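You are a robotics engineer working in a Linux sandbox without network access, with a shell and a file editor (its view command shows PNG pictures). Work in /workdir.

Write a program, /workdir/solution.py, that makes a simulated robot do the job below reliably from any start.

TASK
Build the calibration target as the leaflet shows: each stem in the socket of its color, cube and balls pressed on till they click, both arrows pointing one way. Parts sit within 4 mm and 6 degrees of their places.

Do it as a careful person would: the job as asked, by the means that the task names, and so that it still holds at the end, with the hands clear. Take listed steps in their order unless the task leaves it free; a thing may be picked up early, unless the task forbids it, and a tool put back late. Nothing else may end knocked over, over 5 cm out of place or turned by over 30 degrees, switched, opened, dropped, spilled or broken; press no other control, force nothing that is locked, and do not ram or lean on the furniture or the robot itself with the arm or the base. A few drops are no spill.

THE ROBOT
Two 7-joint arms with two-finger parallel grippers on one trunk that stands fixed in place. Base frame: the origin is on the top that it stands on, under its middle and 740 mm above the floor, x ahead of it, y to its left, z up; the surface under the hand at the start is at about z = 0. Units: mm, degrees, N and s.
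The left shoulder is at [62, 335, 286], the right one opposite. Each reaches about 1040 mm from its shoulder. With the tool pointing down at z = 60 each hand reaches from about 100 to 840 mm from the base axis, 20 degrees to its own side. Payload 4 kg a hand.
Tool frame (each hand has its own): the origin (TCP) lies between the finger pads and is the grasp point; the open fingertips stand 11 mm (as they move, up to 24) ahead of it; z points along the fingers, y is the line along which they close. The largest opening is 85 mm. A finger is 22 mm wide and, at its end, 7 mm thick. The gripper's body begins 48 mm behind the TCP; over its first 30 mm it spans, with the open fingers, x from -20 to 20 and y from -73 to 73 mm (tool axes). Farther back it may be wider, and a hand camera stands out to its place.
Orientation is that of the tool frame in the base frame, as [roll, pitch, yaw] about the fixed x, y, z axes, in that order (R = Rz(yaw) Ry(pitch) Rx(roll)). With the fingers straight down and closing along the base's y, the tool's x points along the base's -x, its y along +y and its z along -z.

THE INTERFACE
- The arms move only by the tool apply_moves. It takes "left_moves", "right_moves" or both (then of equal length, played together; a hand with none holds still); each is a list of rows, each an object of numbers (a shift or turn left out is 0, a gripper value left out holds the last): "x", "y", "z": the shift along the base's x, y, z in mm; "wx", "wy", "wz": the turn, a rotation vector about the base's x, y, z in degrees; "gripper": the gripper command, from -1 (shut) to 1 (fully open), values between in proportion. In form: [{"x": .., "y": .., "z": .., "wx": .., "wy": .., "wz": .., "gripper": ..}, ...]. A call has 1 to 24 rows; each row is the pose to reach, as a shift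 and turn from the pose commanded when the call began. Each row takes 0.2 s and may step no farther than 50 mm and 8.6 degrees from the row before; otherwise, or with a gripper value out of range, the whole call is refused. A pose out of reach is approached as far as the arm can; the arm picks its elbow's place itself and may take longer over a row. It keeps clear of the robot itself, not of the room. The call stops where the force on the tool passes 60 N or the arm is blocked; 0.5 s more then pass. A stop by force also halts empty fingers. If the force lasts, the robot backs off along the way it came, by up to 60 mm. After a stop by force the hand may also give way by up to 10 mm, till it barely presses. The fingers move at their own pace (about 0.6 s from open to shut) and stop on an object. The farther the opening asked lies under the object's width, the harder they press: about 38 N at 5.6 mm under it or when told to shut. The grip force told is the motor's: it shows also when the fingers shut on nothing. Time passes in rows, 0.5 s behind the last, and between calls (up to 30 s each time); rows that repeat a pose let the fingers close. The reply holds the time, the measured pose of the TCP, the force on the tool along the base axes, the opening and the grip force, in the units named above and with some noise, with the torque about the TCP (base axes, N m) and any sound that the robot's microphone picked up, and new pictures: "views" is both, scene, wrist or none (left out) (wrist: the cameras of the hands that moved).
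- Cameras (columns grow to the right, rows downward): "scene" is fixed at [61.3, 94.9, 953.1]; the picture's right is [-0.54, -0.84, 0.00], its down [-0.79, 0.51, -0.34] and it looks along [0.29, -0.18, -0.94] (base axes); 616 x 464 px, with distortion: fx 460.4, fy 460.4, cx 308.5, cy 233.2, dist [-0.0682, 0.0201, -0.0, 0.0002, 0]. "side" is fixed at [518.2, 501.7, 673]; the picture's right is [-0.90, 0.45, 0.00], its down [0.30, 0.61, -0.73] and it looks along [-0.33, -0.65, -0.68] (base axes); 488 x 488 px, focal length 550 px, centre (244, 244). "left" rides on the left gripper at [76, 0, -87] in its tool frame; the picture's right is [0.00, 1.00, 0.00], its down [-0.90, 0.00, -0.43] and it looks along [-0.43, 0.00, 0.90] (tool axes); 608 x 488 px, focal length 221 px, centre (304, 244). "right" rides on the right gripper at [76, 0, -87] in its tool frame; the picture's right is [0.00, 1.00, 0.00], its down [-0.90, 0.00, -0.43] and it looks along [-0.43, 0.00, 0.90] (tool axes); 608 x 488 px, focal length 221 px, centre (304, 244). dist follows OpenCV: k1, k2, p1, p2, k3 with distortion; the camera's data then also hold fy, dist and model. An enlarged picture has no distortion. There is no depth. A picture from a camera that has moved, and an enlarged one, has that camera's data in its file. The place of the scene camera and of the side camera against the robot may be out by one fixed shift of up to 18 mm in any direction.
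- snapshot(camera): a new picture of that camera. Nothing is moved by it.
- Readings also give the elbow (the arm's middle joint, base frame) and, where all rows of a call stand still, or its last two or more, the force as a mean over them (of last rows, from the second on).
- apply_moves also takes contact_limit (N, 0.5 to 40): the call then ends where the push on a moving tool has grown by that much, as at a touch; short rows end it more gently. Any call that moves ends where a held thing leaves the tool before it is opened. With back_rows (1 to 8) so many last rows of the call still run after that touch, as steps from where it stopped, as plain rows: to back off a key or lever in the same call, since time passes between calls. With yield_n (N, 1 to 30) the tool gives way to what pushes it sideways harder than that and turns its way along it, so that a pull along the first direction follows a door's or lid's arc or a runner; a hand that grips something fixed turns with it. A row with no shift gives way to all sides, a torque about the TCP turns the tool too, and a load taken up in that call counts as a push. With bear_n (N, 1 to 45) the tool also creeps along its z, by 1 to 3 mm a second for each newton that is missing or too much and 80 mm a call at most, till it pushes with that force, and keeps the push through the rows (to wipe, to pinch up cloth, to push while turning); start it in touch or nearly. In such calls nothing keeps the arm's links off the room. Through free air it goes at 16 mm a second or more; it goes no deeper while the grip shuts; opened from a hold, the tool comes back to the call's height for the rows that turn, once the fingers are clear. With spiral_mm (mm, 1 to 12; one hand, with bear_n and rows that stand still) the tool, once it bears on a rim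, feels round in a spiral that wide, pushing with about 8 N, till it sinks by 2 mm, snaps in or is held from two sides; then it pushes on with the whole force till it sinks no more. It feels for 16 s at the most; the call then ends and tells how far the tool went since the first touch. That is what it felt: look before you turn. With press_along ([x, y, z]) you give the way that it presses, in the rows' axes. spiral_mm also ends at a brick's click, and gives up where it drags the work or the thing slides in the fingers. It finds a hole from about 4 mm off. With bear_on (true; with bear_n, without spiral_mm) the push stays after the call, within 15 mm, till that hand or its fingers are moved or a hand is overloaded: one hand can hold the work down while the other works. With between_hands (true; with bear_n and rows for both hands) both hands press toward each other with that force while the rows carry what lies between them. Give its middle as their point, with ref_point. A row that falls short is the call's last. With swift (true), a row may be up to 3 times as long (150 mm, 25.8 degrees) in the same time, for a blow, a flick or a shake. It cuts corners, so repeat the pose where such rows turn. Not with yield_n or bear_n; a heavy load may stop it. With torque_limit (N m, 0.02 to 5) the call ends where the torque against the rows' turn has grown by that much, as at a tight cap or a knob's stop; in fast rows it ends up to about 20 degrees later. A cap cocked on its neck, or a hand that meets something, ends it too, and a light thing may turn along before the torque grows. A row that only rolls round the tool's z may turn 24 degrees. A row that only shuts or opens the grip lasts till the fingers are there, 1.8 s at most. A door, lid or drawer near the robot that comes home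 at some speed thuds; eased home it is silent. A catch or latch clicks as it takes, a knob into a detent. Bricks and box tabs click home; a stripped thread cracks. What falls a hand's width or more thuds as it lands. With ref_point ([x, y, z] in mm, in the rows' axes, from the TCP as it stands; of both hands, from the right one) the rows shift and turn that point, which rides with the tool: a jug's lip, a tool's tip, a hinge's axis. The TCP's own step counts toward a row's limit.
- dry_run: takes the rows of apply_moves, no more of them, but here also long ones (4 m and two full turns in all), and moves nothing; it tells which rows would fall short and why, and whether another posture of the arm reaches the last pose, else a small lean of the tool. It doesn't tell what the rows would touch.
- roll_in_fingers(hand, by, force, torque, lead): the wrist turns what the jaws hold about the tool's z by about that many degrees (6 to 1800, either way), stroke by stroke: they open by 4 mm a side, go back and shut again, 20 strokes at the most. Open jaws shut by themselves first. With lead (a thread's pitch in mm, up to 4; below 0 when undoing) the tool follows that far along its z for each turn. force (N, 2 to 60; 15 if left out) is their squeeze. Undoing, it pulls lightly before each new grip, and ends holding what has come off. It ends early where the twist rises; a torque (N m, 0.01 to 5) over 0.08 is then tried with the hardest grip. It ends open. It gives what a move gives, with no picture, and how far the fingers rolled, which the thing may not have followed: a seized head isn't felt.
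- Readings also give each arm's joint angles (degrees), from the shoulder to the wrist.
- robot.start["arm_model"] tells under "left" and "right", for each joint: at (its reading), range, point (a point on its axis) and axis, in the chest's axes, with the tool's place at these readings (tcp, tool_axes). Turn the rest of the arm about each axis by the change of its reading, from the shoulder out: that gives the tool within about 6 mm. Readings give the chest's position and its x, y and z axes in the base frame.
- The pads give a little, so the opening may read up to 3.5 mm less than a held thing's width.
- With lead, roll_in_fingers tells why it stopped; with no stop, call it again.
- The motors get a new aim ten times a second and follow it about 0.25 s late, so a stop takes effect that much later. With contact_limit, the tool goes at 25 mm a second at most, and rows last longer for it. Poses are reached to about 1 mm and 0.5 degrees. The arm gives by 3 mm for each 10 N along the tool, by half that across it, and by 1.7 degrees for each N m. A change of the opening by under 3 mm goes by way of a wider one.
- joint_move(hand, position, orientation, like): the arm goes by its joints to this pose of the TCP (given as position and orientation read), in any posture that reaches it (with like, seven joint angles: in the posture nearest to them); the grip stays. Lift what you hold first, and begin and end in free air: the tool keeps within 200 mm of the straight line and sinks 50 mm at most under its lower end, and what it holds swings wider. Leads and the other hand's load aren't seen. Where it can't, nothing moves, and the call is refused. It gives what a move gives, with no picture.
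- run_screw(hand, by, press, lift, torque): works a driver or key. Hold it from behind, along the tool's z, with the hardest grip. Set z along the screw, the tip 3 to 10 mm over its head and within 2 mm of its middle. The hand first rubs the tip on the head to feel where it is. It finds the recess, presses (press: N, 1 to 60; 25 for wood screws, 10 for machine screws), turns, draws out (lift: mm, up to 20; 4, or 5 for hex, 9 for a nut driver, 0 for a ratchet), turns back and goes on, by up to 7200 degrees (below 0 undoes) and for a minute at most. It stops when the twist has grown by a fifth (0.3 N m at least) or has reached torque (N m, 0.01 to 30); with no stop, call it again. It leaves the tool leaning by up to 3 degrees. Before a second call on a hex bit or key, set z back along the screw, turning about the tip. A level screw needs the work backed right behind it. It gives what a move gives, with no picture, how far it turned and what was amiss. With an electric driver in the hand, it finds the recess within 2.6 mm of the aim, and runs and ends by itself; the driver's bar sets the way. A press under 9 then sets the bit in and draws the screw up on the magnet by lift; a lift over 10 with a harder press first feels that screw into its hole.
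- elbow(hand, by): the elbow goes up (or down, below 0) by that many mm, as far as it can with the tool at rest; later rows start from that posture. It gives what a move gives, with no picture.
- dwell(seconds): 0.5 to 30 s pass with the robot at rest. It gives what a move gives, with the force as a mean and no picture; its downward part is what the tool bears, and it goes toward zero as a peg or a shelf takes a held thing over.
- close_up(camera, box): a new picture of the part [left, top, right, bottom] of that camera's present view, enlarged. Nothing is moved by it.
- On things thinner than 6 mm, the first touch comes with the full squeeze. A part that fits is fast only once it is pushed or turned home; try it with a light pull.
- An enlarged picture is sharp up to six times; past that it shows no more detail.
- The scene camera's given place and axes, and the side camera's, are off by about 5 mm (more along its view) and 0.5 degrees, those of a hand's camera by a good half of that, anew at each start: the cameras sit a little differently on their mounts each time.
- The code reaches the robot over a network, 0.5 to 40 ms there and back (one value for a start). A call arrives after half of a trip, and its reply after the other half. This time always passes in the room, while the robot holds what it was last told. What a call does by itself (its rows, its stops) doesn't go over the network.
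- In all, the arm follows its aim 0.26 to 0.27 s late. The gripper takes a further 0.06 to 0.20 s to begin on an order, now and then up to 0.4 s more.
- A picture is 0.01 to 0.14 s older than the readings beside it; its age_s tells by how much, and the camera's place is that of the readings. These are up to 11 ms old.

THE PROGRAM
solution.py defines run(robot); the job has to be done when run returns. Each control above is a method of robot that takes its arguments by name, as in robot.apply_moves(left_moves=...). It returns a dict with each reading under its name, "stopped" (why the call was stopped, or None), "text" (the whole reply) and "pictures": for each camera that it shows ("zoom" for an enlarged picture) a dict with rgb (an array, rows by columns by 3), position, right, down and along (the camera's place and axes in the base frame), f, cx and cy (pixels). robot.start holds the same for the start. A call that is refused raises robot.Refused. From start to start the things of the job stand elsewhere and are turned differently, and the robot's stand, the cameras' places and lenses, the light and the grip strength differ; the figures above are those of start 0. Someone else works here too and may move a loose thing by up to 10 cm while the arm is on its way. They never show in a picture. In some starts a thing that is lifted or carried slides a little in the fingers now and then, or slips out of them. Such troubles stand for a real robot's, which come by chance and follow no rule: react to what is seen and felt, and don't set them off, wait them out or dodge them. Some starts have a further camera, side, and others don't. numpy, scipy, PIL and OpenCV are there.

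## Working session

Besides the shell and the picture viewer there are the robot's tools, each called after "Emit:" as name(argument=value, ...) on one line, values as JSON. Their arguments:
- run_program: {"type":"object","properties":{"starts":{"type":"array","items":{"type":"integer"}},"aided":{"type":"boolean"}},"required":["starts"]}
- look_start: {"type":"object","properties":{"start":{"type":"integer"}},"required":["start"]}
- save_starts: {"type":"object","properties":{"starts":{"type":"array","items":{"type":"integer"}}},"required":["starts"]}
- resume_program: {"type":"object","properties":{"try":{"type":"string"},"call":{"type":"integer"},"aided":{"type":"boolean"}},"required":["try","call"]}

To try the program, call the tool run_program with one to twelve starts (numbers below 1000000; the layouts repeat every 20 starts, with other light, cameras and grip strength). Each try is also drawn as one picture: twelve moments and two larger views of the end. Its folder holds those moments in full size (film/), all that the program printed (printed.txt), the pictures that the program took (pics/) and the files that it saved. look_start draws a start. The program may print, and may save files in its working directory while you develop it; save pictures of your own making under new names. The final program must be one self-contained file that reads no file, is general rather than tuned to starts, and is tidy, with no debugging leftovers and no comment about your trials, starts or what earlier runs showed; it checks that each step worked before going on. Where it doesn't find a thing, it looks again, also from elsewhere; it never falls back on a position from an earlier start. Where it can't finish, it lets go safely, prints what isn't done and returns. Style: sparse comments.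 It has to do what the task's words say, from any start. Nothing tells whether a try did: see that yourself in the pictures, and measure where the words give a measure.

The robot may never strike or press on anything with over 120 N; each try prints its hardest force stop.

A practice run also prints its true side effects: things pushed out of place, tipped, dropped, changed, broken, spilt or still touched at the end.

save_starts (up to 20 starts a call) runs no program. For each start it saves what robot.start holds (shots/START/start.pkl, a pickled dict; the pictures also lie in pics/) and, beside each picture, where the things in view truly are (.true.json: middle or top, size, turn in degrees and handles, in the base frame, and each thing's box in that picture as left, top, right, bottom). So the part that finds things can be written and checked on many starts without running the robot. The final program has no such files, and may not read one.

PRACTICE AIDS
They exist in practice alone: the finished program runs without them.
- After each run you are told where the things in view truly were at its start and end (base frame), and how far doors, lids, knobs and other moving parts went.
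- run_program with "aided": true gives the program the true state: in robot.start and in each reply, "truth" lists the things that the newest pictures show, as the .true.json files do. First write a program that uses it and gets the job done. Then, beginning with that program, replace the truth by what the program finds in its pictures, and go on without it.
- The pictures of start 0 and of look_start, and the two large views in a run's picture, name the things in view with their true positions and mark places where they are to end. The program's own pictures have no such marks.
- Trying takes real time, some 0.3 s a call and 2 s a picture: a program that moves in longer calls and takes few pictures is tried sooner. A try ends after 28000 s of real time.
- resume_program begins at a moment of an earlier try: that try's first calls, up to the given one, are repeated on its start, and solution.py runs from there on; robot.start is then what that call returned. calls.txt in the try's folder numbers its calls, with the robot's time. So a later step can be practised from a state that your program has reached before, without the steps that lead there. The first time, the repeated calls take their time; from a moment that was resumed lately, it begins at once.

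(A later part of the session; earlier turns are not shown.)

```bash
cd /workdir/dev; cat src/00_head.py src/10_vision.py
```

```text
"""Builds the calibration target in the leaflet's order: cube, stems, balls.

Units are mm, degrees and N. A pose is a 4x4 matrix in the robot's base frame.
"""
import math
import re
from contextlib import suppress
from functools import partial
from itertools import cycle, product

import cv2
import numpy as np
from scipy.spatial.transform import Rotation

# The base: origin on the table under its middle, x along its arrow.
DISC_RADIUS, DISC_TOP = 88.0, 13.0
SOCKET_RADIUS, SOCKET_BORE, SOCKET_TOP = 11.0, 4.2, 32.0
SOCKETS = {"blue": (-48, -50), "green": (-52, 46), "yellow": (34, 60), "red": (40, -56)}
POST_TOP, PEG_TOP = 34.0, 46.0

# The parts: origin in the middle of the lower end, z up, the cube's x along its arrow.
CUBE_SIDE = 40.0
STEM_LENGTH = {"blue": 124.0, "green": 104.0, "yellow": 84.0, "red": 64.0}
STEM_RADIUS, FOOT_RADIUS, FOOT_LENGTH, PIN_RADIUS, PIN_LENGTH = 5.92, 4.0, 16.0, 3.0, 8.0
HOLDER_TOP = 22.0
BALL_RADIUS, BALL_MIDDLE, COLLAR_RADIUS = 12.5, 18.5, 9.0

FLOORS = (0.0, DISC_TOP, HOLDER_TOP)
UPRIGHT = 8.0
X, Y, Z = np.eye(3)


class Trouble(Exception):
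    """A step did not work; it may be tried again."""


# ---------------------------------------------------------------- geometry

def pose(position=(0, 0, 0), axes=np.eye(3)):
    result = np.eye(4)
    result[:3, :3], result[:3, 3] = axes, position
    return result


def shift(x=0.0, y=0.0, z=0.0):
    return pose((x, y, z))


def turn(x=0.0, y=0.0, z=0.0):
    return pose(axes=Rotation.from_rotvec([x, y, z], degrees=True).as_matrix())


def nudge(step):
    return shift(*step[:3]) @ turn(*step[3:])


def inverse(frame):
    return pose(-frame[:3, 3] @ frame[:3, :3], frame[:3, :3].T)


def apply(frame, points):
    return np.asarray(points, float) @ frame[:3, :3].T + frame[:3, 3]


def difference(start, end):
    """Shift and rotation vector, along the base axes, that lead from start to end."""
    spin = Rotation.from_matrix(end[:3, :3] @ start[:3, :3].T).as_rotvec(degrees=True)
    return np.r_[end[:3, 3] - start[:3, 3], spin]


def gap(start, end):
    step = difference(start, end)
    return np.linalg.norm(step[:3]), np.linalg.norm(step[3:])


def unit(vectors):
    return vectors / np.maximum(np.linalg.norm(vectors, axis=-1, keepdims=True), 1e-9)


def wrap(angle):
    return (angle + 180) % 360 - 180


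def heading(vector):
    return math.degrees(math.atan2(vector[1], vector[0]))


def lean(frame):
    return math.degrees(math.acos(np.clip(frame[2, 2], -1, 1)))


def slanted(point, yaw, slant):
    """A frame whose z leans by slant toward the direction yaw."""
    return pose(point) @ turn(z=yaw) @ turn(y=slant)


def flat(point, yaw=0.0, z=0.0):
    return shift(point[0], point[1], z) @ turn(z=yaw)


def hand_pose(point, yaw, pitch=0.0):
    """Fingers down, camera on the side that yaw names; pitch leans the wrist to that side."""
    return slanted(point, yaw, pitch) @ turn(x=180)


# ---------------------------------------------------------------- pictures

class View:
    def __init__(self, picture, frame=None):
        self.rgb = picture["rgb"]
        self.smooth = cv2.GaussianBlur(self.rgb.astype(np.float32), (0, 0), 0.9)
        self.size = np.array(self.rgb.shape[1::-1])
        self.focal = np.array([picture["f"], picture.get("fy", picture["f"])])
        self.centre = np.array([picture["cx"], picture["cy"]]) - 0.5
        self.bend = np.array(picture.get("dist", (0, 0)), float)[:2]
        self.frame = self.given_frame(picture) if frame is None else frame

    @staticmethod
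    def given_frame(picture):
        axes = np.array([picture["right"], picture["down"], picture["along"]]).T
        return pose(picture["position"], Rotation.from_matrix(axes).as_matrix())

    @property
    def eye(self):
        return self.frame[:3, 3]

    def stretch(self, plane):
        square = np.minimum((plane ** 2).sum(-1, keepdims=True), 4)
        return 1 + self.bend[0] * square + self.bend[1] * square ** 2

    def project(self, points):
        local = (np.asarray(points, float) - self.eye) @ self.frame[:3, :3]
        plane = local[..., :2] / np.maximum(local[..., 2:], 1e-3)
        return self.centre + self.focal * plane * self.stretch(plane)

    def rays(self, pixels):
        bent = plane = (np.asarray(pixels, float) - self.centre) / self.focal
        for _ in range(4):
            plane = bent / self.stretch(plane)
        return unit(np.concatenate([plane, np.ones_like(plane[..., :1])], -1)) @ self.frame[:3, :3].T

    def cast(self, pixels, z):
        """Where the pixels' rays meet the level z."""
        rays = self.rays(pixels)
        return self.eye + rays * (z - self.eye[2]) / np.minimum(rays[..., 2:], -1e-3)

    def scale(self, point):
        """Pixels per mm at that point."""
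        return self.focal[0] / max((point - self.eye) @ self.frame[:3, 2], 1.0)

    def inside(self, pixels, margin=1):
        return ((pixels >= margin) & (pixels <= self.size - 1 - margin)).all(-1)

    def sample(self, pixels, image=None):
        image = self.smooth if image is None else image
        grid = np.clip(pixels, -9, 9999).astype(np.float32)
        grid = grid if grid.ndim == 3 else grid[None]
        values = cv2.remap(image, grid[..., 0], grid[..., 1], cv2.INTER_LINEAR,
                           borderMode=cv2.BORDER_REPLICATE)
        return values if np.ndim(pixels) == 3 else values[0]


# ---------------------------------------------------------------- outlines
# An outline lists visible edge points in the part's frame. Each row holds the point,
# the tangent, the outward direction and the tone: 1 where the inside is the brighter
# side, -1 where it is the darker, 0 where it may be either.

def edge_rows(points, tangents, outward, tone):
    points, tangents, outward = np.broadcast_arrays(points, tangents, outward)
    return np.c_[points, tangents, outward, np.full(len(points), tone)]


def ring(centre, radius, tone=0, count=40, axis=Z):
    first = unit(np.cross(axis, X if abs(axis[0]) < 0.9 else Y))
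    angles = np.arange(count)[:, None] * 2 * np.pi / count
    outward = np.cos(angles) * first + np.sin(angles) * np.cross(axis, first)
    return edge_rows(centre + radius * outward, np.cross(axis, outward), outward, tone)


def line(start, end, outward, tone=0, count=10):
    share = (np.arange(count)[:, None] + 1) / (count + 1)
    return edge_rows(start + share * (end - start), unit(end - start), outward, tone)


def polygon(corners, tone, spacing):
    """The corners run anticlockwise in the plane z = 0."""
    corners = np.c_[corners, np.zeros(len(corners))]
    return np.vstack([line(a, b, unit(np.cross(b - a, Z)), tone, int(np.linalg.norm(b - a) / spacing) + 1)
                      for a, b in zip(corners, np.roll(corners, -1, 0))])


def placed(frame, rows):
    axes = frame[:3, :3].T
    return np.c_[apply(frame, rows[:, :3]), rows[:, 3:6] @ axes, rows[:, 6:9] @ axes, rows[:, 9]]


def cylinder(eye, radius, low, high, count, tone=0):
    """Both flanks and both rims, hidden stretches included."""
    rows = [ring(low * Z, radius, tone, 32), ring(high * Z, radius, tone, 32)]
    distance = np.hypot(*eye[:2])
    if distance > 1.5 * radius:
        for angle in math.atan2(eye[1], eye[0]) + np.array([-1, 1]) * math.acos(radius / distance):
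            outward = np.array([math.cos(angle), math.sin(angle), 0])
            rows.append(line(radius * outward + low * Z, radius * outward + high * Z, outward, tone, count))
    return np.vstack(rows)


def unhidden(rows, eye, girth):
    """Drops what a turned body, of radius girth(z), hides from the eye."""
    steps = np.geomspace(0.6, 60, 28)[:, None, None]
    path = rows[:, :3] + steps * unit(eye - rows[:, :3])
    return rows[~(np.hypot(path[..., 0], path[..., 1]) < girth(path[..., 2]) - 0.08).any(0)]


def stem_girth(length, z):
    shoulder = length - PIN_LENGTH
    profile = [(0, FOOT_RADIUS - 1), (1, FOOT_RADIUS), (FOOT_LENGTH, FOOT_RADIUS),
               (FOOT_LENGTH + 0.4, STEM_RADIUS), (shoulder - 0.5, STEM_RADIUS), (shoulder - 0.1, STEM_RADIUS - 0.5),
               (shoulder, PIN_RADIUS), (length - 1, PIN_RADIUS), (length, PIN_RADIUS - 1)]
    return np.interp(z, *zip(*profile), left=0, right=0)


def stem_outline(length, eye, above=0.0):
    shoulder = length - PIN_LENGTH
    rows = np.vstack([cylinder(eye, FOOT_RADIUS, 1.0, FOOT_LENGTH, 8),
                      cylinder(eye, STEM_RADIUS, FOOT_LENGTH + 0.4, shoulder - 0.5, 24),
                      cylinder(eye, PIN_RADIUS, shoulder, length - 1.0, 5)])
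    return unhidden(rows[rows[:, 2] >= above], eye, partial(stem_girth, length))


def ball_girth(z):
    sphere = np.sqrt(np.maximum(BALL_RADIUS ** 2 - (z - BALL_MIDDLE) ** 2, 0))
    return np.maximum(sphere, COLLAR_RADIUS * ((z > 0) & (z < BALL_MIDDLE)))


def sphere_outline(eye, middle=BALL_MIDDLE * Z):
    share = BALL_RADIUS / np.linalg.norm(eye - middle)
    axis = unit(eye - middle)
    return ring(middle + BALL_RADIUS * share * axis, BALL_RADIUS * math.sqrt(1 - share ** 2), 0, 60, axis)


def ball_outline(eye):
    collar = cylinder(eye, COLLAR_RADIUS, 0.0, 9.0, 6)
    rows = np.vstack([sphere_outline(eye), collar[collar[:, 2] < 8.9], ring(0 * Z, COLLAR_RADIUS, 0, 45)])
    return unhidden(rows, eye, ball_girth)


CUBE_FACES = [turn(), turn(y=90), turn(y=-90), turn(x=90), turn(x=-90)]
CODE_SQUARE = polygon(14.12 * np.array([(1, 1), (-1, 1), (-1, -1), (1, -1)]), -1, 2.0)
CUBE_ARROW = polygon([(12, 0), (-1, 10.3), (-1, 3.6), (-11, 3.6), (-11, -3.6), (-1, -3.6), (-1, -10.3)], 1, 2.0)


def cube_outline(eye):
    rows = [np.zeros((0, 10))]
    for index, face in enumerate(CUBE_FACES):
        frame = shift(z=CUBE_SIDE / 2) @ face @ shift(z=CUBE_SIDE / 2 + 0.3)
        if unit(eye - frame[:3, 3]) @ frame[:3, 2] > 0.25:
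            rows.append(placed(frame, np.vstack([CODE_SQUARE, CUBE_ARROW]) if index == 0 else CODE_SQUARE))
    return np.vstack(rows)


def base_outline(eye, empty=tuple(SOCKETS)):
    rows = []
    for colour, (x, y) in SOCKETS.items():
        rows.append(ring(np.array([x, y, SOCKET_TOP]), SOCKET_RADIUS, 1, 36))
        if colour in empty:
            rows.append(ring(np.array([x, y, SOCKET_TOP]), SOCKET_BORE, -1, 28))
    rim = ring(DISC_TOP * Z, DISC_RADIUS, -1, 90)
    rows.append(rim[((eye - rim[:, :3]) * rim[:, 6:9]).sum(1) < 0])
    return np.vstack(rows)


# ---------------------------------------------------------------- fitting outlines to edges

def in_picture(view, rows):
    """Pixels and outward picture normals of an outline in the base frame."""
    pixels = view.project(rows[:, :3])
    tangents = view.project(rows[:, :3] + 0.05 * rows[:, 3:6]) - pixels
    normals = unit(tangents[:, ::-1] * (1, -1))
    outward = view.project(rows[:, :3] + 0.05 * rows[:, 6:9]) - pixels
    return pixels, normals * np.where((normals * outward).sum(1) < 0, -1, 1)[:, None]


def contrast(inner, outer, tone):
    """Relative strength of an edge of the expected tone."""
    step = inner - outer
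    strength = np.where(tone == 0, np.linalg.norm(step, axis=-1) / 1.4,
                        tone * (inner.max(-1) - outer.max(-1)))
    return strength / (0.5 * (inner + outer).mean(-1) + 40)


def nearest_edges(view, rows, reach):
    """For each outline point: the edge pixel, the normal, its offset and whether there is an edge."""
    pixels, normals = in_picture(view, rows)
    span = max(3.0, reach * view.scale(rows[:, :3].mean(0)))
    offsets = np.arange(-math.ceil(span) - 1, math.ceil(span) + 1.1, 0.5)
    profile = view.sample(pixels[:, None] + offsets[:, None] * normals[:, None])
    inner, outer, offsets = profile[:, :-4], profile[:, 4:], offsets[2:-2]
    strength = contrast(inner, outer, rows[:, 9:])
    peak = (strength[:, 1:-1] >= strength[:, :-2]) & (strength[:, 1:-1] > strength[:, 2:])
    merit = peak * np.sqrt(np.maximum(strength[:, 1:-1], 0)) * np.exp(-(offsets[1:-1] / span) ** 2)
    best = merit.argmax(1) + 1
    index = np.arange(len(rows))
    slope = np.linalg.norm(inner - outer, axis=-1)
    before, at, after = (slope[index, best + k] for k in (-1, 0, 1))
    offset = offsets[best] + 0.25 * np.clip((before - after) / np.minimum(before - 2 * at + after, -1e-6), -2, 2)
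    found = (merit.max(1) > 0) & (strength[index, best] > 0.035) & view.inside(pixels, 3)
    return pixels + offset[:, None] * normals, normals, offset, found


def solve(misses, start, spread, tolerance, worth):
    """Robust least squares with a prior about zero; all the misses count as worth independent ones."""
    values = start.copy()
    for _ in range(2):
        miss = misses(values)
        slopes = np.array([(misses(values + 1e-3 * e) - miss) / 1e-3 for e in np.eye(len(values))]).T
        weights = worth / max(len(miss), worth) / (1 + (miss / tolerance) ** 2) ** 1.5 / 0.3 ** 2
        normal = slopes.T @ (slopes * weights[:, None]) + np.diag(spread ** -2.0)
        values -= np.linalg.solve(normal, slopes.T @ (weights * miss) + values / spread ** 2)
    return values


def fit(views, outline, place, spread, reach, start=0.0):
    """Fits the values of place(values, view), a part's pose, to the views' edges.

    Gives the values and the share of the outline that lies on edges.
    """
    spread = np.maximum(np.asarray(spread, float), 1e-3)
    values = np.zeros(len(spread)) + start
    reaches = np.r_[np.geomspace(reach, 0.4, 5), 0.4]
    for step, width in enumerate(reaches):
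        marks, hits = [], [np.zeros(1)]
        for view in views:
            frame = place(values, view)
            rows = outline(apply(inverse(frame), view.eye))
            if len(rows):
                edges, normals, offsets, found = nearest_edges(view, placed(frame, rows), width)
                scale = view.scale(frame[:3, 3])
                marks.append((view, rows[found, :3], edges[found], normals[found] / scale))
                hits.append(found & (np.abs(offsets) < max(1.2, 0.25 * scale)))
        if step == len(reaches) - 1 or not marks:
            return values, np.concatenate(hits).mean()

        def misses(trial):
            return np.concatenate([((view.project(apply(place(trial, view), points)) - edges) * normals).sum(1)
                                   for view, points, edges, normals in marks])

        values = solve(misses, values, spread, 0.4 * width, 20 * len(views) ** 2)


def locate(views, outline, guess, spread, reach=2.0, about=None):
    """Refines a part's pose; spread bounds its shifts and turns in the frame about."""
    about = guess if about is None else about
    rest = inverse(about) @ guess

    def place(values, _view=None):
        return about @ nudge(values) @ rest

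    values, support = fit(views, outline, place, spread, reach)
    return place(values), support


def merits(view, outline, guesses, blur):
    """How well each guess's outline lies on the picture's edges, at a coarse scale."""
    width = max(1.0, blur * view.scale(guesses[0][:3, 3]))
    image = cv2.GaussianBlur(view.smooth, (0, 0), 0.5 * width)
    result, rows, seen_from = [], None, None
    for guess in guesses:
        eye = apply(inverse(guess), view.eye)
        if rows is None or unit(eye) @ seen_from < 0.995:
            rows, seen_from = outline(eye), unit(eye)
        if not len(rows):
            result.append(0.0)
            continue
        pixels, normals = in_picture(view, placed(guess, rows))
        inner, outer = view.sample(np.array([pixels - width * normals, pixels + width * normals]), image)
        strength = np.clip(contrast(inner, outer, rows[:, 9]), -0.3, 0.3) * view.inside(pixels)
        result.append(strength.sum() / (len(rows) + 10))
    return np.array(result)


def likeliest(views, outline, guesses, blur, count=3):
    total = sum(merits(view, outline, guesses, blur) for view in views)
    return [guesses[i] for i in np.argsort(total)[::-1][:count]]


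def search(views, outline, guesses, spread, radius, step, middle=0 * Z):
    """The pose within the radius of any guess that fits the pictures best, and its support."""
    offsets = np.arange(-radius, radius + 0.1, step)
    around = [shift(x, y) @ guess for guess in guesses for x, y in product(offsets, repeat=2)]
    fits = [locate(views, outline, guess, spread, step, pose(apply(guess, middle)))
            for guess in guesses[:1] + likeliest(views, outline, around, step / 2)]
    return max(fits, key=lambda found: found[1])
```

```bash
cd /workdir/dev; cat src/15_find.py src/20_arm.py
```

```text
# ---------------------------------------------------------------- finding things on the table

CELL, TALLEST = 2.5, 270
GRID = np.stack(np.meshgrid(np.arange(-250, 850, CELL), np.arange(-750, 750, CELL), indexing="ij"), -1)
HUES = {"red": (0.87, 0.49, 0.12), "yellow": (0.15, 0.99, 0.3),
        "green": (-0.96, 0.28, 0.1), "blue": (-0.47, -0.88, 0.2)}


def ramp(values, low, high):
    return np.clip((values - low) / (high - low), 0, 1).astype(np.float32)


def on_level(points, z):
    return np.concatenate([points[..., :2], np.full_like(points[..., :1], z)], -1)


def round_mean(layer, inner, outer):
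    steps = CELL * np.arange(-int(outer / CELL), int(outer / CELL) + 1)
    radius = np.hypot(*np.meshgrid(steps, steps))
    kernel = ((radius >= inner) & (radius <= outer)).astype(np.float32)
    return cv2.filter2D(layer, -1, kernel / kernel.sum())


def tints(view):
    """Light, redness and warmth of each pixel, on a log scale."""
    red, green, blue = np.log(view.smooth + 8).transpose(2, 0, 1)
    return (red + green + blue) / 3, red - green, (red + green) / 2 - blue


def coloured(view, name):
    _, redness, warmth = tints(view)
    x, y, floor = HUES[name]
    return ramp(x * redness + y * warmth - 2 * np.abs(x * warmth - y * redness), floor, floor + 0.25)


class Overview:
    """A wide picture, read for colours and laid out over the table."""

    def __init__(self, view):
        self.view = view
        light, redness, warmth = tints(view)
        pixels = view.project(on_level(GRID[100:300:2, 120:480:2], 0))
        samples = view.sample(pixels[view.inside(pixels)], np.dstack([light, redness, warmth]))
        samples = samples[samples[:, 0] > np.percentile(samples[:, 0], 90) - 0.7]
        levels = np.arange(-0.1, 0.5, 0.01)
        counts = np.array([(np.abs(samples[:, 2] - level) < 0.02).sum() for level in levels])
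        level = levels[np.nonzero(counts >= 0.35 * counts.max())[0][-1]]
        bare = np.median(samples[np.abs(samples[:, 2] - level + 0.01) < 0.04], 0)
        self.light, self.coolness = light - bare[0], bare[2] - warmth
        self.table = ramp(np.hypot(self.coolness, redness - bare[1]), 0.075, 0.05) * ramp(self.light, -1.1, -0.9)
        self.ground = np.zeros(GRID.shape[:2], np.float32)
        self.unexplained = np.ones(light.shape, np.float32)

    def discount(self, base, columns):
        """Lets the base count as bare ground and blanks the things in those columns."""
        self.ground = np.float32(np.linalg.norm(GRID - base[:2, 3], axis=-1) < DISC_RADIUS + 8)
        for x, y, radius, top in columns:
            point = np.array([x, y, top])
            cv2.circle(self.unexplained, self.view.project(point).round().astype(int).tolist(),
                       int(min(radius * self.view.scale(point), 99)) + 3, 0, -1)

    def layer(self, image, z, grid=GRID):
        pixels = self.view.project(on_level(grid, z))
        return self.view.sample(pixels, image) * self.view.inside(pixels)

    def bare_around(self, z, inner, outer):
        return round_mean(np.maximum(self.layer(self.table, z), self.ground), inner, outer)

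    def slight(self, z):
        """Where there is nothing as large as the leaflet."""
        return round_mean(np.float32(self.bare_around(z, 0, 55) < 0.01), 0, 52) <= 0.002

    @property
    def cool(self):
        return ramp(self.coolness, 0.04, 0.11) * ramp(self.coolness, 0.3, 0.24) * self.unexplained


def peaks(score, least, apart=28.0, count=8):
    """Grid indices of the highest separate peaks."""
    score, found = score.copy(), []
    while len(found) < count and score.max() > least:
        found.append(np.unravel_index(score.argmax(), score.shape))
        score[np.linalg.norm(GRID - GRID[found[-1]], axis=-1) < apart] = 0
    return found


def agreed(scores):
    """Sums the cameras' scores, allowing for their small errors."""
    return sum(0.5 * score + 0.5 * round_mean(cv2.dilate(score, np.ones((7, 7))), 0, 6) for score in scores)


def find_base(overviews):
    best, found = 1.8, None
    for overview in overviews:
        layers = {name: round_mean(overview.layer(coloured(overview.view, name), SOCKET_TOP), 0, 9)
                  for name in SOCKETS}
        for yaw in range(0, 360, 4):
            score = 0
            for name, socket in SOCKETS.items():
                cells = np.round(apply(turn(z=yaw), (*socket, 0))[:2] / CELL).astype(int)
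                score = score + np.roll(np.minimum(1.5 * layers[name], 0.9 + 0.1 * layers[name]), -cells, (0, 1))
            if score.max() > best:
                best, found = score.max(), flat(GRID[np.unravel_index(score.argmax(), score.shape)], yaw)
    return found


def find_cubes(overviews):
    """Poses of code faces on the table; the turn is known to a quarter only."""
    steps = CELL / 3 * np.arange(-34, 35)
    x, y = np.meshgrid(steps, steps, indexing="ij")
    yaws, scores = np.arange(0, 90, 7.5), []
    layers = [(overview.layer(np.exp(overview.light), CUBE_SIDE), ramp(overview.bare_around(20, 35, 50), 0.2, 0.6))
              for overview in overviews]
    for yaw in np.radians(yaws):
        size = np.maximum(abs(x * math.cos(yaw) + y * math.sin(yaw)), abs(y * math.cos(yaw) - x * math.sin(yaw)))
        margin, frame = (cv2.resize(np.float32((size > low) & (size < high)), (23, 23), interpolation=cv2.INTER_AREA)
                         for low, high in ((15, 19), (10, 13)))
        views = []
        for layer, free in layers:
            means = [cv2.filter2D(layer, -1, part / part.sum()) for part in (margin, frame)]
            spread = cv2.filter2D(layer ** 2, -1, margin / margin.sum()) - means[0] ** 2
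            views.append(free * ramp(means[0] - means[1] - np.sqrt(np.maximum(spread, 0)), 0.05, 0.6))
        scores.append(agreed(views))
    scores = np.array(scores)
    return [flat(GRID[at], yaws[scores[:, at[0], at[1]].argmax()]) for at in peaks(scores.max(0), 0.25, 50.0)]


def find_stems(overviews, colour):
    length, scores = STEM_LENGTH[colour], []
    foot = HOLDER_TOP - FOOT_LENGTH
    for overview in overviews:
        image = coloured(overview.view, colour) * overview.unexplained
        body = np.mean([overview.layer(image, z) for z in np.linspace(HOLDER_TOP + 4, foot + length - 12, 5)], 0)
        scores.append(overview.slight(HOLDER_TOP) * ramp(round_mean(body, 0, 4) - round_mean(body, 12, 16), 0.15, 0.8))
    return [flat(GRID[at], z=foot) for at in peaks(agreed(scores), 0.25, 45.0)]


def find_fallen_stems(overviews, colour):
    layers = [overview.layer(coloured(overview.view, colour) * overview.unexplained, 12) * overview.slight(12)
              for overview in overviews]
    reach = STEM_LENGTH[colour] / 2
    score = sum(round_mean(layer, 0, reach) + round_mean(layer, 0, reach / 2) / 2 for layer in layers) * reach / 10
    return [slanted((*GRID[at], 12), 0, 90) @ shift(z=-reach) for at in peaks(score, 0.2, 70.0, 4)]


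def find_balls(overviews):
    scores = [ramp(round_mean(overview.layer(overview.cool * ramp(overview.light, -0.9, -0.6), BALL_MIDDLE), 0, 10), 0.45, 0.9)
              * ramp(overview.bare_around(BALL_MIDDLE, 17, 24), 0.5, 0.85) * (1 - overview.ground)
              for overview in overviews]
    return [flat(GRID[at]) for at in peaks(agreed(scores), 0.55, 24.0)]


def find_fallen_balls(overviews):
    scores = []
    for overview in overviews:
        layer = overview.layer(overview.cool * np.exp(np.minimum(overview.light, 0)), BALL_MIDDLE)
        around = np.sqrt(np.maximum(round_mean(layer ** 2, 16, 22), 0))
        scores.append(overview.slight(BALL_MIDDLE) * ramp(round_mean(layer, 0, 9) - around, 0.05, 0.45))
    return [flat(GRID[at]) for at in peaks(agreed(scores), 0.3, 24.0)]


def table_outline(overviews):
    bare = np.max([overview.layer(overview.table, 0) for overview in overviews], 0)
    _, patches = cv2.connectedComponents(np.uint8(round_mean(bare, 0, 15) > 0.9))
    return cv2.convexHull(np.float32(GRID[patches == np.bincount(patches[patches > 0], minlength=1).argmax()]))


def clutter(overviews):
    """Columns (x, y, radius, top) that enclose whatever no picture shows to be free."""
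    grid = GRID[::6, ::6]
    solid, top = np.ones(grid.shape[:2], bool), np.zeros(grid.shape[:2])
    for z in range(5, TALLEST, 15):
        for overview in overviews:
            solid &= overview.layer(overview.table, z, grid) < 0.5
        top[solid] = z + 5
    return np.c_[grid[top > 0], np.full((top > 0).sum(), 10.0), top[top > 0]]


# ---------------------------------------------------------------- the arms

CAMERA_AXES = Rotation.from_matrix([[0, -0.9028, -0.4301], [1, 0, 0], [0, -0.4301, 0.9028]]).as_matrix()
CAMERA_MOUNT = pose((76.3, 0, -86.7), CAMERA_AXES)
ROW_KEYS = ("x", "y", "z", "wx", "wy", "wz")
FULL_WIDTH, WRIST_LENGTH = 85.0, 309.5
PARK_POSTURE = [-8, 7, 0, 86, 0, 87, 99]


def block(*ranges):
    return list(product(*(np.linspace(low, high, math.ceil((high - low) / 14) + 1) for low, high in ranges)))


# Palm, camera, the two boxes on the wrist and the wrist itself.
HAND_BODY = np.vstack([block((-20, 20), (-60, 60), (-78, -48)), block((63, 97), (-17, 17), (-116, -82)),
                       block((-55, -36), (-18, 18), (-120, -80)), block((40, 75), (-45, 45), (-160, -140)),
                       *(ring(z * Z, 38.0 if z > -150 else 45.0, 0, 18)[:, :3] for z in range(-98, -300, -15))])


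def hand_points(width):
    """Points on a hand with that opening, in the tool frame; the eight of the fingertips come first."""
    inner, tip = width / 2, math.sqrt(57 ** 2 - ((width - 12) / 2) ** 2) - 32.7
    corners = [(11, inner, tip), (11, inner + 7, tip), (11, inner + 14, 5), (18, inner + 30, -20),
               (18, inner / 2 + 48, -45), (20, 70, -68)]
    return np.vstack([[(a * x, b * y, z) for x, y, z in corners for a in (1, -1) for b in (1, -1)], HAND_BODY])


def twist_between(start, end):
    """The turn about the vertical that brings start nearest to end."""
    _, _, z, w = Rotation.from_matrix(end[:3, :3] @ start[:3, :3].T).as_quat()
    return wrap(2 * math.degrees(math.atan2(z, w)))


def blend(start, end, share, twist):
    rest = difference(start, turn(z=-twist) @ end)[3:]
    axes = (turn(z=share * twist) @ turn(*share * rest) @ start)[:3, :3]
    return pose(start[:3, 3] + share * (end[:3, 3] - start[:3, 3]), axes)


def glide(start, end, speed, twist):
    """Row poses that ease in and out; speed is in mm per row."""
    angle = abs(twist) + gap(start, turn(z=-twist) @ end)[1]
    length = max(gap(start, end)[0] / speed, angle / 8.3)
    steps = [0.5, 0.4, 0.12] if length > 0.3 else [1.0]
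    while sum(steps) < length:
        steps.insert(1, 1.0)
    return [blend(start, end, share, twist) for share in np.cumsum(steps) / sum(steps)]


def raised(frame, z):
    return shift(z=max(0.0, z - frame[2, 3])) @ frame


class Arm:
    def __init__(self, robot, name, readings, over_table):
        self.robot, self.name, self.readings = robot, name, readings
        self.side = 1 if name == "left" else -1
        chest = pose(readings["chest position"], np.array(readings["chest axes"]).T)
        self.shoulder = apply(chest, robot.start["arm_model"][name]["point"][1])
        self.park = over_table(hand_pose((420, 380 * self.side, 380), -90 * self.side))
        self.mount = CAMERA_MOUNT
        self.aim = self.pose
        self.sounds = []

    @property
    def pose(self):
        axes = Rotation.from_euler("xyz", self.readings[f"{self.name}_orientation"], degrees=True).as_matrix()
        return pose(self.readings[f"{self.name}_position"], axes)

    @property
    def width(self):
        return float(self.readings[f"{self.name}_width"])

    def to_wrist(self, tool):
        return apply(tool, -WRIST_LENGTH * Z) - self.shoulder

    def wind(self, tool):
        """Roughly the angle of the last joint."""
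        return wrap(heading(tool[:3, 0]) - heading(self.to_wrist(tool)))

    def twist(self, start, end):
        """The turn about the vertical that keeps the last joint off its ends."""
        shortest = twist_between(start, end)
        swing = wrap(heading(self.to_wrist(end)) - heading(self.to_wrist(start)))
        if abs(shortest) < 15 and abs(swing) < 15:
            return shortest
        return shortest + 360 * round((self.wind(end) - self.wind(start) + swing - shortest) / 360)

    def strain(self, tool):
        """A cost that grows as the hand leans and as the arm nears its limits."""
        reach, wind, tilt = np.linalg.norm(self.to_wrist(tool)), abs(self.wind(tool)), 180 - lean(tool)
        if not 248 < reach < 728 or wind > 160 or tilt > 62:
            return math.inf
        return (max(0, 290 - reach, reach - 620) / 4) ** 2 + (max(0, wind - 60) / 6) ** 2 + tilt * (8 + tilt / 5)

    def take(self, reply):
        self.readings.update(reply)
        for line in reply["text"].lower().splitlines():
            if line.startswith("heard"):
                self.sounds += re.findall("snap|click|pop", line)

    @property
    def popped(self):
        return self.sounds[-1:] == ["pop"]

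    def rows(self, poses, width=None):
        grip = {} if width is None else {"gripper": float(np.clip(2 * width / FULL_WIDTH - 1, -1, 1))}
        rows, spin = [], np.zeros(3)
        for frame in poses:
            step = difference(self.aim, frame)
            # A turn past half a round must go on the same way.
            step[3:] = spin = min(step[3:], step[3:] - 360 * unit(step[3:]), key=lambda way: np.linalg.norm(way - spin))
            rows.append(dict(zip(ROW_KEYS, step.tolist()), **grip))
        return {f"{self.name}_moves": rows}

    def play(self, poses, width=None, **options):
        """One call; gives why it was stopped, if it was."""
        self.take(self.robot.apply_moves(**self.rows(poses, width), **options))
        distance, angle = gap(poses[-1], self.pose)
        self.aim = poses[-1] if distance < 1.8 and angle < 1.0 and not self.readings["stopped"] else self.pose
        return self.readings["stopped"]

    def move(self, target, speed=45.0, width=None, **options):
        for _ in range(5):
            poses = glide(self.aim, target, speed, self.twist(self.aim, target))
            poses = poses if len(poses) <= 24 else poses[:16]
            if self.play(poses, width, **options):
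                raise Trouble(f"the {self.name} arm was stopped: {self.readings['stopped']}")
            distance, angle = gap(target, self.pose)
            if distance < 2.5 and angle < 1.5:
                return
            if "out of reach" in self.readings["text"] and max(gap(poses[-1], self.pose)) > 4:
                break
        raise Trouble(f"the {self.name} arm falls short")

    def settle(self, target):
        """Takes out what is left of the error across the way down."""
        for _ in range(3):
            error = difference(self.pose, target)[:3]
            if np.hypot(*error[:2]) > 0.5:
                self.play([pose(0.6 * error) @ self.aim] * 2)

    def push(self, depth, force):
        """Slowly down until the push has grown by that force."""
        drops = np.linspace(0, depth, min(24, int(depth / 1.5) + 1) + 1)[1:]
        return self.play([shift(z=-drop) @ self.aim for drop in drops], contact_limit=force)

    def can_follow(self, waypoints):
        poses, start = [], self.aim
        for end in waypoints:
            twist = self.twist(start, end)
            count = int(abs(twist) / 70) + 1
            poses += [blend(start, end, (k + 1) / count, twist) for k in range(count)]
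            start = end
        try:
            return "fall short" not in self.robot.dry_run(**self.rows(poses))["text"]
        except self.robot.Refused:
            return False

    def swing_to_park(self):
        """Goes by the joints, which also brings the arm into its usual posture."""
        with suppress(Trouble):
            self.move(raised(self.aim, self.park[2, 3]))
        angles = Rotation.from_matrix(self.park[:3, :3]).as_euler("xyz", degrees=True)
        with suppress(self.robot.Refused):
            self.take(self.robot.joint_move(hand=self.name, position=self.park[:3, 3].tolist(),
                                            orientation=angles.tolist(), like=PARK_POSTURE))
            self.aim = self.pose

    @property
    def parked(self):
        return gap(self.pose, self.park)[0] < 10

    @property
    def wound_up(self):
        return max(np.abs(self.readings[f"{self.name}_joint angles"][:5:2])) > 115

    def grip(self, width):
        self.play([self.aim] * 2, width)

    def look(self, point=None, radius=0.0):
        """A picture of the hand's camera, enlarged around the point if one is given."""
        if point is None:
            picture = self.robot.snapshot(camera=self.name)["pictures"][self.name]
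        else:
            wide = View(self.robot.start["pictures"][self.name], self.pose @ self.mount)
            half = np.maximum(1.15 * radius * wide.scale(point), wide.size / 12)
            middle = wide.project(point)
            box = np.r_[np.clip(middle - half, 0, wide.size - 40), np.clip(middle + half, 40, wide.size)]
            picture = self.robot.close_up(camera=self.name, box=box.round().astype(int).tolist())["pictures"]["zoom"]
        tool = pose(self.pose[:3, 3], View.given_frame(picture)[:3, :3] @ CAMERA_AXES.T)
        return View(picture, tool @ self.mount)
```

```bash
cd /workdir/dev; cat src/30_parts.py; sed -n 1,260p src/40_job.py
```

```text
# ---------------------------------------------------------------- the parts

PITCHES = (0, 12, -12, 22, -22, 33, -33, 45, -45)


class Part:
    """A part is gripped at the height hold, which then lies depth ahead of the TCP; it sinks in by stroke."""

    spins = range(0, 360, 15)
    clicks = True
    lying_slant, least_support = 90.0, 0.5

    def __init__(self, name, seat):
        self.name, self.seat = name, seat
        self.pose = self.home = self.arm = self.held = self.gripped = None
        self.failed_grasps = []
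        self.doubtful = self.done = False

    @property
    def opening(self):
        return self.width + (12 if self.doubtful else 23)

    @property
    def give(self):
        """How far closing fingers may shift and turn it."""
        return np.minimum(self.slack, 0.6) if lean(self.pose) < UPRIGHT else (0.6, 0.6, 0.2, 0.3, 0.3, 1.0)

    def take(self, arm, frame, home):
        self.arm, self.held, self.gripped, self.home = arm, inverse(arm.pose) @ frame, arm.width, home

    def middle(self, frame):
        return apply(frame, self.height / 2 * Z)

    def spine(self):
        return np.linspace(0, self.height, int(self.height / 14) + 2)[:, None] * Z

    def columns(self):
        points = apply(self.pose, self.spine())
        tops = points[:, 2] + self.radius * (lean(self.pose) > 30)
        return np.c_[points[:, :2], np.full(len(points), self.radius), tops]

    def hull(self):
        """Points on the part's outside."""
        return np.vstack([self.spine() + self.radius * side for side in (X, Y, -X, -Y)])

    def headings(self, frame, _loosely):
        return range(0, 360, 15) if lean(frame) < UPRIGHT else heading(frame[:3, 2]) + np.array([0, 180])

    def holds(self, _loosely):
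        return [self.hold]

    def grasps(self, frame, loosely=False):
        """Hand poses round the part in that pose; a loose grasp need only serve to move it."""
        tips = hand_points(self.width)[:8]
        for hold, yaw, pitch in product(self.holds(loosely), self.headings(frame, loosely), PITCHES):
            point = apply(frame, hold * Z)
            floor = frame[2, 3] + 2.5 if lean(frame) < UPRIGHT else point[2] - self.width / 2 + 1.5
            tool = hand_pose(point, yaw, pitch) @ shift(z=-self.depth)
            yield shift(z=max(0, floor - apply(tool, tips)[:, 2].min())) @ tool

    def lying(self, point, yaw):
        return slanted((*point, self.width / 2), yaw, self.lying_slant) @ shift(z=-self.hold)

    def attitudes(self, place):
        return [place]

    def resting(self, view, guess):
        """The upright pose near the guess that fits the picture best, and its support."""
        return search([view], self.shown, self.attitudes(guess), self.slack, 6, 2, self.hold * Z)

    def shown(self, eye):
        return self.outline(eye)

    def close_up(self, arm, frame):
        return arm.look(apply(frame, 0.6 * self.height * Z), max(self.view_radius, 0.45 * self.height))


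class Cube(Part):
    width = height = CUBE_SIDE
    radius, hold, depth, stroke = 26.0, 20.0, 12.0, PEG_TOP - POST_TOP
    spins, seat_view = (0,), 95
    slack, play, view_radius = (3, 3, 0, 0, 0, 5), (0.5, 0.5, 3, 1, 1, 2), 40
    outline = staticmethod(cube_outline)
    find = find_fallen = staticmethod(find_cubes)

    def __init__(self):
        super().__init__("cube", shift(z=POST_TOP))

    def headings(self, frame, _loosely):
        axis = min(frame[:3, :3].T, key=lambda direction: abs(direction[2]))
        return heading(axis) + np.arange(0, 360, 90)

    def attitudes(self, place):
        return [place @ turn(z=yaw) for yaw in range(0, 360, 90)]

    def guesses(self, views, spot):
        """Poses it may have near the spot: first its upper face is found."""
        heights = [spot[2] + self.hold] + [floor + CUBE_SIDE for floor in FLOORS[:2]]
        faces = [flat(spot, yaw, z) for z in heights for yaw in range(0, 90, 10)]
        face, _ = search(views, lambda eye: CODE_SQUARE, faces, (3, 3, 5, 10, 10, 5), 16, 4)
        return [face @ shift(z=-self.hold) @ pose(axes=axes) @ shift(z=-self.hold)
                for axes in Rotation.create_group("O").as_matrix()]


class Stem(Part):
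    width, radius, depth, stroke = 2 * STEM_RADIUS, STEM_RADIUS, 4.5, FOOT_LENGTH
    clicks, seat_view = False, 50
    slack, play, view_radius = (3, 3, 0, 0.5, 0.5, 0), (0.5, 0.5, 2, 0.4, 0.4, 0), 35

    def __init__(self, colour):
        super().__init__(f"{colour} stem", shift(*SOCKETS[colour], SOCKET_TOP - FOOT_LENGTH))
        self.colour, self.height = colour, STEM_LENGTH[colour]
        self.hold = self.height - 22.5

    def outline(self, eye):
        return stem_outline(self.height, eye)

    def shown(self, eye):
        return stem_outline(self.height, eye, FOOT_LENGTH + 1)

    def find(self, overviews):
        return find_stems(overviews, self.colour)

    def find_fallen(self, overviews):
        return find_fallen_stems(overviews, self.colour)

    def holds(self, loosely):
        return np.arange(self.hold, FOOT_LENGTH + 10, -15) if loosely else [self.hold]

    def guesses(self, views, spot):
        """Poses it may have near the spot, along the line of points that all views show in its colour."""
        steps = np.arange(-100, 100, 2.0)
        points = np.stack(np.meshgrid(spot[0] + steps, spot[1] + steps, np.arange(-8, 140, 2.0)), -1)
        points = points.reshape(len(steps) ** 2, -1, 3)
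        votes = np.min([view.sample(view.project(points), coloured(view, self.colour)) for view in views], 0)
        points = points[votes > 0.5]
        if len(points) < 20:
            return []
        pairs = np.random.default_rng(0).choice(points, (200, 2))
        lines = [np.linalg.norm(np.cross(points - a, unit(b - a + 1e-6)), axis=1) for a, b in pairs]
        body = points[max(lines, key=lambda off: (off < 4).sum()) < 13]
        middle = body.mean(0)
        axis = np.linalg.svd(body - middle, full_matrices=False)[2][0]
        rough = [slanted(middle, heading(axis), math.degrees(math.acos(axis[2])))]
        rough += [slanted((*middle[:2], floor + STEM_RADIUS), heading(axis), 90) for floor in FLOORS]
        frame, _ = search(views, self.shown, [frame @ shift(z=-self.height / 2) for frame in rough],
                          (3, 3, 5, 5, 5, 5), 3, 3, self.height / 2 * Z)
        middle, axis = apply(frame, self.height / 2 * Z), frame[:3, 2]
        return [slanted(middle, heading(way), math.degrees(math.acos(way[2]))) @ shift(z=along - self.height / 2)
                for way in (axis, -axis) for along in np.arange(-30, 30.1, 1.5)]


class Ball(Part):
    width, height = 2 * BALL_RADIUS, BALL_MIDDLE + BALL_RADIUS
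    radius, hold, depth, stroke = BALL_RADIUS, BALL_MIDDLE, 9.0, PIN_LENGTH
    slack, play, view_radius = (3, 3, 0, 0, 0, 0), (0.7, 0.7, 3, 1, 1, 0), 28
    seat_view, lying_slant, least_support = 32, 78.5, 0.6
    outline = staticmethod(ball_outline)
    find = staticmethod(find_balls)
    find_fallen = staticmethod(find_fallen_balls)

    def __init__(self, stem):
        super().__init__(f"ball on the {stem.name}", stem.seat @ shift(z=stem.height - PIN_LENGTH))
        self.stem = stem

    def headings(self, frame, loosely):
        return heading(frame[:3, 2]) + np.arange(0, 360, 15) if loosely else super().headings(frame, loosely)

    def guesses(self, views, spot):
        """Poses it may have near the spot: first its sphere is found."""
        heights = [spot[2] + 3] + [floor + rise for floor in FLOORS for rise in (BALL_RADIUS, BALL_MIDDLE)]
        middle, _ = search(views, partial(sphere_outline, middle=0 * Z), [flat(spot, z=z) for z in heights],
                           (3, 3, 3, 0, 0, 0), 24, 3)
        return [slanted(middle[:3, 3], yaw, slant) @ shift(z=-BALL_MIDDLE)
                for yaw, slant in [(0, 0), *product(range(0, 360, 10), (45, self.lying_slant, 110))]]


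def overlaps(points, columns):
    """For each point and column: how far the point lies inside the column's side and under its top."""
    low, high = points[:, :2].min(0) - 50, points[:, :2].max(0) + 50
    reach = np.linalg.norm(np.clip(columns[:, :2], low, high) - columns[:, :2], axis=1)
    near = columns[reach < columns[:, 2]]
    side = near[:, 2] - np.hypot(points[:, :1] - near[:, 0], points[:, 1:2] - near[:, 1])
    return side, near[:, 3] - points[:, 2:]


def intrusion(points, columns):
    """How deep each of a hand's points lies in the columns; all but the fingertips keep off the table too."""
    depth = np.minimum(*overlaps(points, columns)).max(1, initial=-99)
    depth[8:] = np.maximum(depth[8:], 5 - points[8:, 2])
    return depth


def crowding(depth):
    return (np.clip(np.sort(depth)[-8:] + 12, 0, 40) ** 2).sum() / 4


def headroom(points, columns, margin=18.0):
    """How far the points have to rise to clear the columns."""
    side, under = overlaps(points, columns)
    return max(under[side > -margin].max(initial=-99), -points[:, 2].min())


# ---------------------------------------------------------------- the job

VANTAGES = [(390, 170, 0), (300, 70, -20), (420, 330, 50), (350, 20, -70), (260, 60, 50), (480, 170, 0)]
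FEELERS = [(0, 0), (0, 0), (1.2, 0), (-1.2, 0), (0, 1.2), (0, -1.2)]
ATTEMPTS = 12


def alike(arm, grasp, others):
    """Whether any of the other pairs of arm and grasp is about the same."""
    return any(arm is other and gap(grasp, frame)[0] < 25 and gap(grasp, frame)[1] < 20 for other, frame in others)


class Job:
    def __init__(self, robot):
        self.robot = robot
        readings = dict(robot.start)
        self.table = table_outline([Overview(View(readings["pictures"][name])) for name in ("scene", "left", "right")])
        self.arms = [Arm(robot, name, readings, self.over_table) for name in ("left", "right")]
        self.stems = [Stem(colour) for colour in STEM_LENGTH]
        self.parts = [Cube(), *self.stems, *map(Ball, reversed(self.stems))]
        self.base = None
        self.clutter = self.body = np.zeros((0, 4))
        self.vantages = cycle(VANTAGES)
        self.mistaken = []
        self.survey_due = True

    # Getting about

    def over_table(self, tool):
        """Draws a pose toward the trunk until the hand is clear of any wall at the table's edge."""
        for share in np.arange(1, 0.7, -0.02):
            point = share * tool[:2, 3]
            if cv2.pointPolygonTest(self.table, point.tolist(), True) > 105:
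                break
        return pose((*point, tool[2, 3]), tool[:3, :3])

    def base_columns(self):
        """The disc, the peg and the sockets."""
        x, y = self.base[:2, 3]
        sockets = [(*apply(self.base, (*at, 0))[:2], SOCKET_RADIUS, SOCKET_TOP) for at in SOCKETS.values()]
        return np.array([(x, y, DISC_RADIUS, DISC_TOP), (x, y, 10, PEG_TOP), *sockets])

    def things(self, but=None):
        columns = [part.columns() for part in self.parts if part is not but and part.pose is not None and not part.arm]
        return np.vstack([np.zeros((0, 4)) if self.base is None else self.base_columns(), *columns])

    def obstacles(self):
        return np.vstack([self.clutter, self.things()])

    def extent(self, arm):
        """Points on the hand and on what it holds, in the tool frame."""
        loads = [apply(part.held, part.hull()) for part in self.parts if part.arm is arm]
        return np.vstack([hand_points(min(arm.width, FULL_WIDTH)), *loads])

    def safe_height(self, arm, points, start, end):
        columns, twist, height = self.obstacles(), arm.twist(start, end), 0.0
        for share in np.linspace(0, 1, int(gap(start, end)[0] / 20 + abs(twist) / 15) + 2):
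            tool = blend(start, end, share, twist)
            height = max(height, tool[2, 3] + headroom(apply(tool, points), columns, 25.0) + 22)
        return height

    def detours(self, arm, start, end):
        """Places to go by, for turning the hand away from the robot's body."""
        leave, enter = ([shift(x=250 - frame[0, 3]) @ frame] * int(frame[0, 3] < 230) for frame in (start, end))
        hub = [self.over_table(hand_pose((400, 120 * arm.side, 0), -30 * arm.side))]
        yield []
        yield from filter(None, (enter, leave, leave and enter and leave + enter, hub, leave + hub + enter))

    def route(self, arm, target, above=0.0, before=(), points=None):
        """Waypoints over everything to above the target, from where the arm can go down to it."""
        start = before[-1] if before else arm.aim
        points = self.extent(arm) if points is None else points
        for detour in self.detours(arm, start, target):
            way = [start]
            for stop in detour + [shift(z=above) @ target]:
                height = self.safe_height(arm, points, way[-1], stop)
                way += [raised(way[-1], height)] * int(height > way[-1][2, 3] + 1) + [raised(stop, height)]
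            if arm.can_follow([*before, *way[1:], target]):
                return way[1:]
        return None

    def follow(self, arm, way, width=None):
        for frame in way:
            if max(gap(arm.aim, frame)) > 1.5:
                arm.move(frame, width=width)

    def travel(self, arm, target):
        self.make_room(arm)
        way = self.route(arm, target)
        if way is None:
            raise Trouble(f"the {arm.name} arm finds no way")
        self.follow(arm, way + [target])

    def make_room(self, arm=None):
        """Parks every arm but that one."""
        for other in self.arms * 2:
            if other is not arm and not other.parked:
                with suppress(Trouble):
                    self.follow(other, self.route(other, other.park) or [])
                if not other.parked or other.wound_up:
                    other.swing_to_park()

    def lower(self, arm, target):
        """Straight down; near anything the arm goes slowly and stops at a touch."""
        room = headroom(apply(target, self.extent(arm)), self.obstacles()) + 6
        if arm.aim[2, 3] > target[2, 3] + room + 10:
            arm.move(shift(z=max(room, 0)) @ target, 30.0)
        else:
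            self.follow(arm, [raised(target, arm.aim[2, 3])])
        if room > 0:
            arm.move(target, 5.0, contact_limit=7)

    # Finding things

    def survey(self, wanted=None):
        """Looks over the table, from other places each time."""
        self.make_room()
        overviews = [Overview(View(self.robot.snapshot(camera="scene")["pictures"]["scene"]))]
        x, y, yaw = next(self.vantages)
        for arm in self.arms:
            with suppress(Trouble):
                self.travel(arm, self.over_table(hand_pose((x, y * arm.side, 370), yaw * arm.side)))
                overviews.append(Overview(arm.look()))
        seen = [find_base([overview]) for overview in overviews]
        if seen[0] is not None and any(frame is not None for frame in seen[1:]):
            offset = np.mean([frame[:3, 3] for frame in seen[1:] if frame is not None], 0) - seen[0][:3, 3]
            overviews[0].view.frame = pose(np.clip(offset, -25, 25)) @ overviews[0].view.frame
        base = find_base(overviews)
        if base is not None and (self.base is None or gap(base, self.base)[0] > 10 or gap(base, self.base)[1] > 8):
            self.set_base(base)
        if self.base is None:
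            raise Trouble("the base is not seen")
        built = np.vstack([self.base_columns()[1:]] + [part.columns() for part in self.parts if part.done])
        for overview in overviews:
            overview.discount(self.base, built)
        self.assign(overviews, wanted)
        self.map_clutter(overviews)
        self.survey_due = False

    def assign(self, overviews, wanted):
        """Gives each loose part a place; the wanted one is also sought as if it had fallen."""
        loose = [part for part in self.parts if not part.done and not part.arm]
        for part in loose:
            part.pose = None
        for part in loose:
            taken = [other.pose for other in loose if other.pose is not None]
            found = [(frame, False) for frame in part.find(overviews)]
            if part is wanted:
                found += [(frame, True) for frame in part.find_fallen(overviews)
                          if cv2.pointPolygonTest(self.table, part.middle(frame)[:2].tolist(), False) > 0]
            found = [entry for entry in found if all(gap(entry[0], other)[0] > 20 for other in taken)]
            part.pose, part.doubtful = min(found, default=(None, False), key=lambda entry: sum(
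                np.hypot(*(part.middle(entry[0]) - spot)[:2]) < 25 for spot in self.mistaken))

    def map_clutter(self, overviews):
        columns = clutter(overviews)
        known = [(part.pose, 42) for part in self.parts if part.pose is not None and not (part.arm or part.doubtful)]
        for frame, radius in known + [(self.base, DISC_RADIUS + 15)]:
            near = np.linalg.norm(columns[:, :2] - frame[:2, 3], axis=1) < radius
            columns[near, 3] = np.minimum(columns[near, 3], HOLDER_TOP if 3 < frame[2, 3] < 10 else 0)
        # The arms keep clear of the robot's own body by themselves.
        trunk = np.array([(-30, 0)] + [arm.shoulder[:2] for arm in self.arms])
        own = np.linalg.norm(columns[:, None, :2] - trunk, axis=-1).min(1) < 105
        self.body = columns[own & (columns[:, 3] > CUBE_SIDE)] + (0, 0, 8, 0)
        columns[own, 3] = np.minimum(columns[own, 3], CUBE_SIDE)
        self.clutter = columns[columns[:, 3] > 0]

    def give_up_place(self, part, why):
        self.mistaken.append(part.middle(part.pose))
        part.pose = None
        raise Trouble(why)

    def set_base(self, base):
        for part in self.parts:
            if part.done:
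                part.pose = base @ inverse(self.base) @ part.pose
        self.base = base

    def base_outline(self, eye):
        return base_outline(eye, [stem.colour for stem in self.stems if not stem.done])

    def calibrate(self, arm):
        """Finds how the hand's camera sits, from three looks at the base."""
        views = []
        bearing = heading(self.base[:3, 3] - arm.shoulder)
        for wind, back, height in ((85, 60, 190), (0, 0, 135), (-85, 30, 150)):
            self.travel(arm, hand_pose(self.base[:3, 3] + height * Z, bearing + wind * arm.side) @ shift(x=-back))
            if not views:
                self.check_base(arm, 5.0)
            views.append(arm.look(self.base[:3, 3] + 20 * Z, 105))

        def place(values, view):
            return view.frame @ inverse(view.frame @ nudge(values[:6])) @ self.base @ flat(values[6:8], values[8])

        def misses(values):
            return np.ravel([view.project(apply(place(values, view), corners)) - view.project(apply(frame, corners))
                             for view, frame in zip(views, seen)])

        corners = np.c_[list(SOCKETS.values()), [SOCKET_TOP] * 4]
        seen = [search([view], self.base_outline, [self.base], (5, 5, 5, 0, 0, 3), 18, 3)[0] for view in views]
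        spread = np.array([5, 5, 5, 0.6, 0.6, 0.6, 10, 10, 5])
        values, support = fit(views, self.base_outline, place, spread, 2.0, solve(misses, 0 * spread, spread, 1e3, 1))
        if support < 0.7:
            raise Trouble("the base is not seen clearly")
        arm.mount = arm.mount @ nudge(values[:6])
        self.set_base(self.base @ flat(values[6:8], values[8]))

    def check_base(self, arm, reach=3.0):
        """Updates the base from where the hand is; gives whether it has stayed in its place."""
        view, spread = arm.look(), (5, 5, 0, 0, 0, 3)
        base, support = locate([view], self.base_outline, self.base, spread, reach)
        guess = find_base([Overview(view)]) if support < 0.6 else None
        if guess is not None:
            base, support = max((base, support), locate([view], self.base_outline, guess, spread, 5.0),
                                key=lambda found: found[1])
        if support < 0.3:
            self.survey_due = True
            raise Trouble("the base is not where it was")
        stayed = max(gap(base, self.base)) < 5
        self.set_base(base)
        return stayed

    def inspect(self, arm, part):
        """Finds an upright part again from close by."""
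        view, expected = arm.look(), part.pose
        overview = Overview(view)
        overview.discount(self.base, self.base_columns()[1:])
        found = sorted(part.find([overview]), key=lambda frame: gap(frame, expected)[0])
        for guess in sorted(found[:3] + [expected], key=lambda frame: gap(frame, expected)[0] > 25):
            frame, support = part.resting(view, guess)
            if support > 0.45 and gap(frame, expected)[0] < 150:
                frame, support = part.resting(part.close_up(arm, frame), frame)
            if support > 0.72 and gap(frame, expected)[0] < 25:
                part.pose = frame
                return
            if support > 0.72 and gap(frame, expected)[0] < 150:
                self.give_up_place(part, "it is not where it was")
        part.doubtful = True
        raise Trouble("it is not seen standing where it was expected")

    def examine(self, part):
        """Finds how a part lies, from looks all round it."""
        spot, views = part.middle(part.pose), []
        above = np.array([max(spot[0], 150), spot[1], spot[2] + 120])
        arm = min(self.arms, key=lambda arm: abs(np.linalg.norm(above[:2] - arm.shoulder[:2]) - 440))
        for wind in (-115, 0, 115, 60, -60):
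            if len(views) < 3:
                with suppress(Trouble):
                    tool = hand_pose(above, heading(above - arm.shoulder) + wind, 10) @ shift(x=30)
                    self.travel(arm, raised(tool, self.safe_height(arm, hand_points(FULL_WIDTH), tool, tool)))
                    if arm.width < FULL_WIDTH - 5:
                        arm.grip(FULL_WIDTH)
                    views.append(arm.look(spot, 0.5 * part.height + 35))
        guesses = part.guesses(views, spot) if views else []
        fits = [locate(views, part.outline, guess, (2, 2, 2, 4, 4, 4), 2.0, pose(apply(guess, part.hold * Z)))
                for guess in (likeliest(views, part.outline, guesses, 1.0, 6) if guesses else [])]
        frame, support = max(fits, key=lambda found: found[1], default=(None, 0))
        if support < part.least_support:
            self.give_up_place(part, "it is not where it was expected")
        part.pose = frame
```

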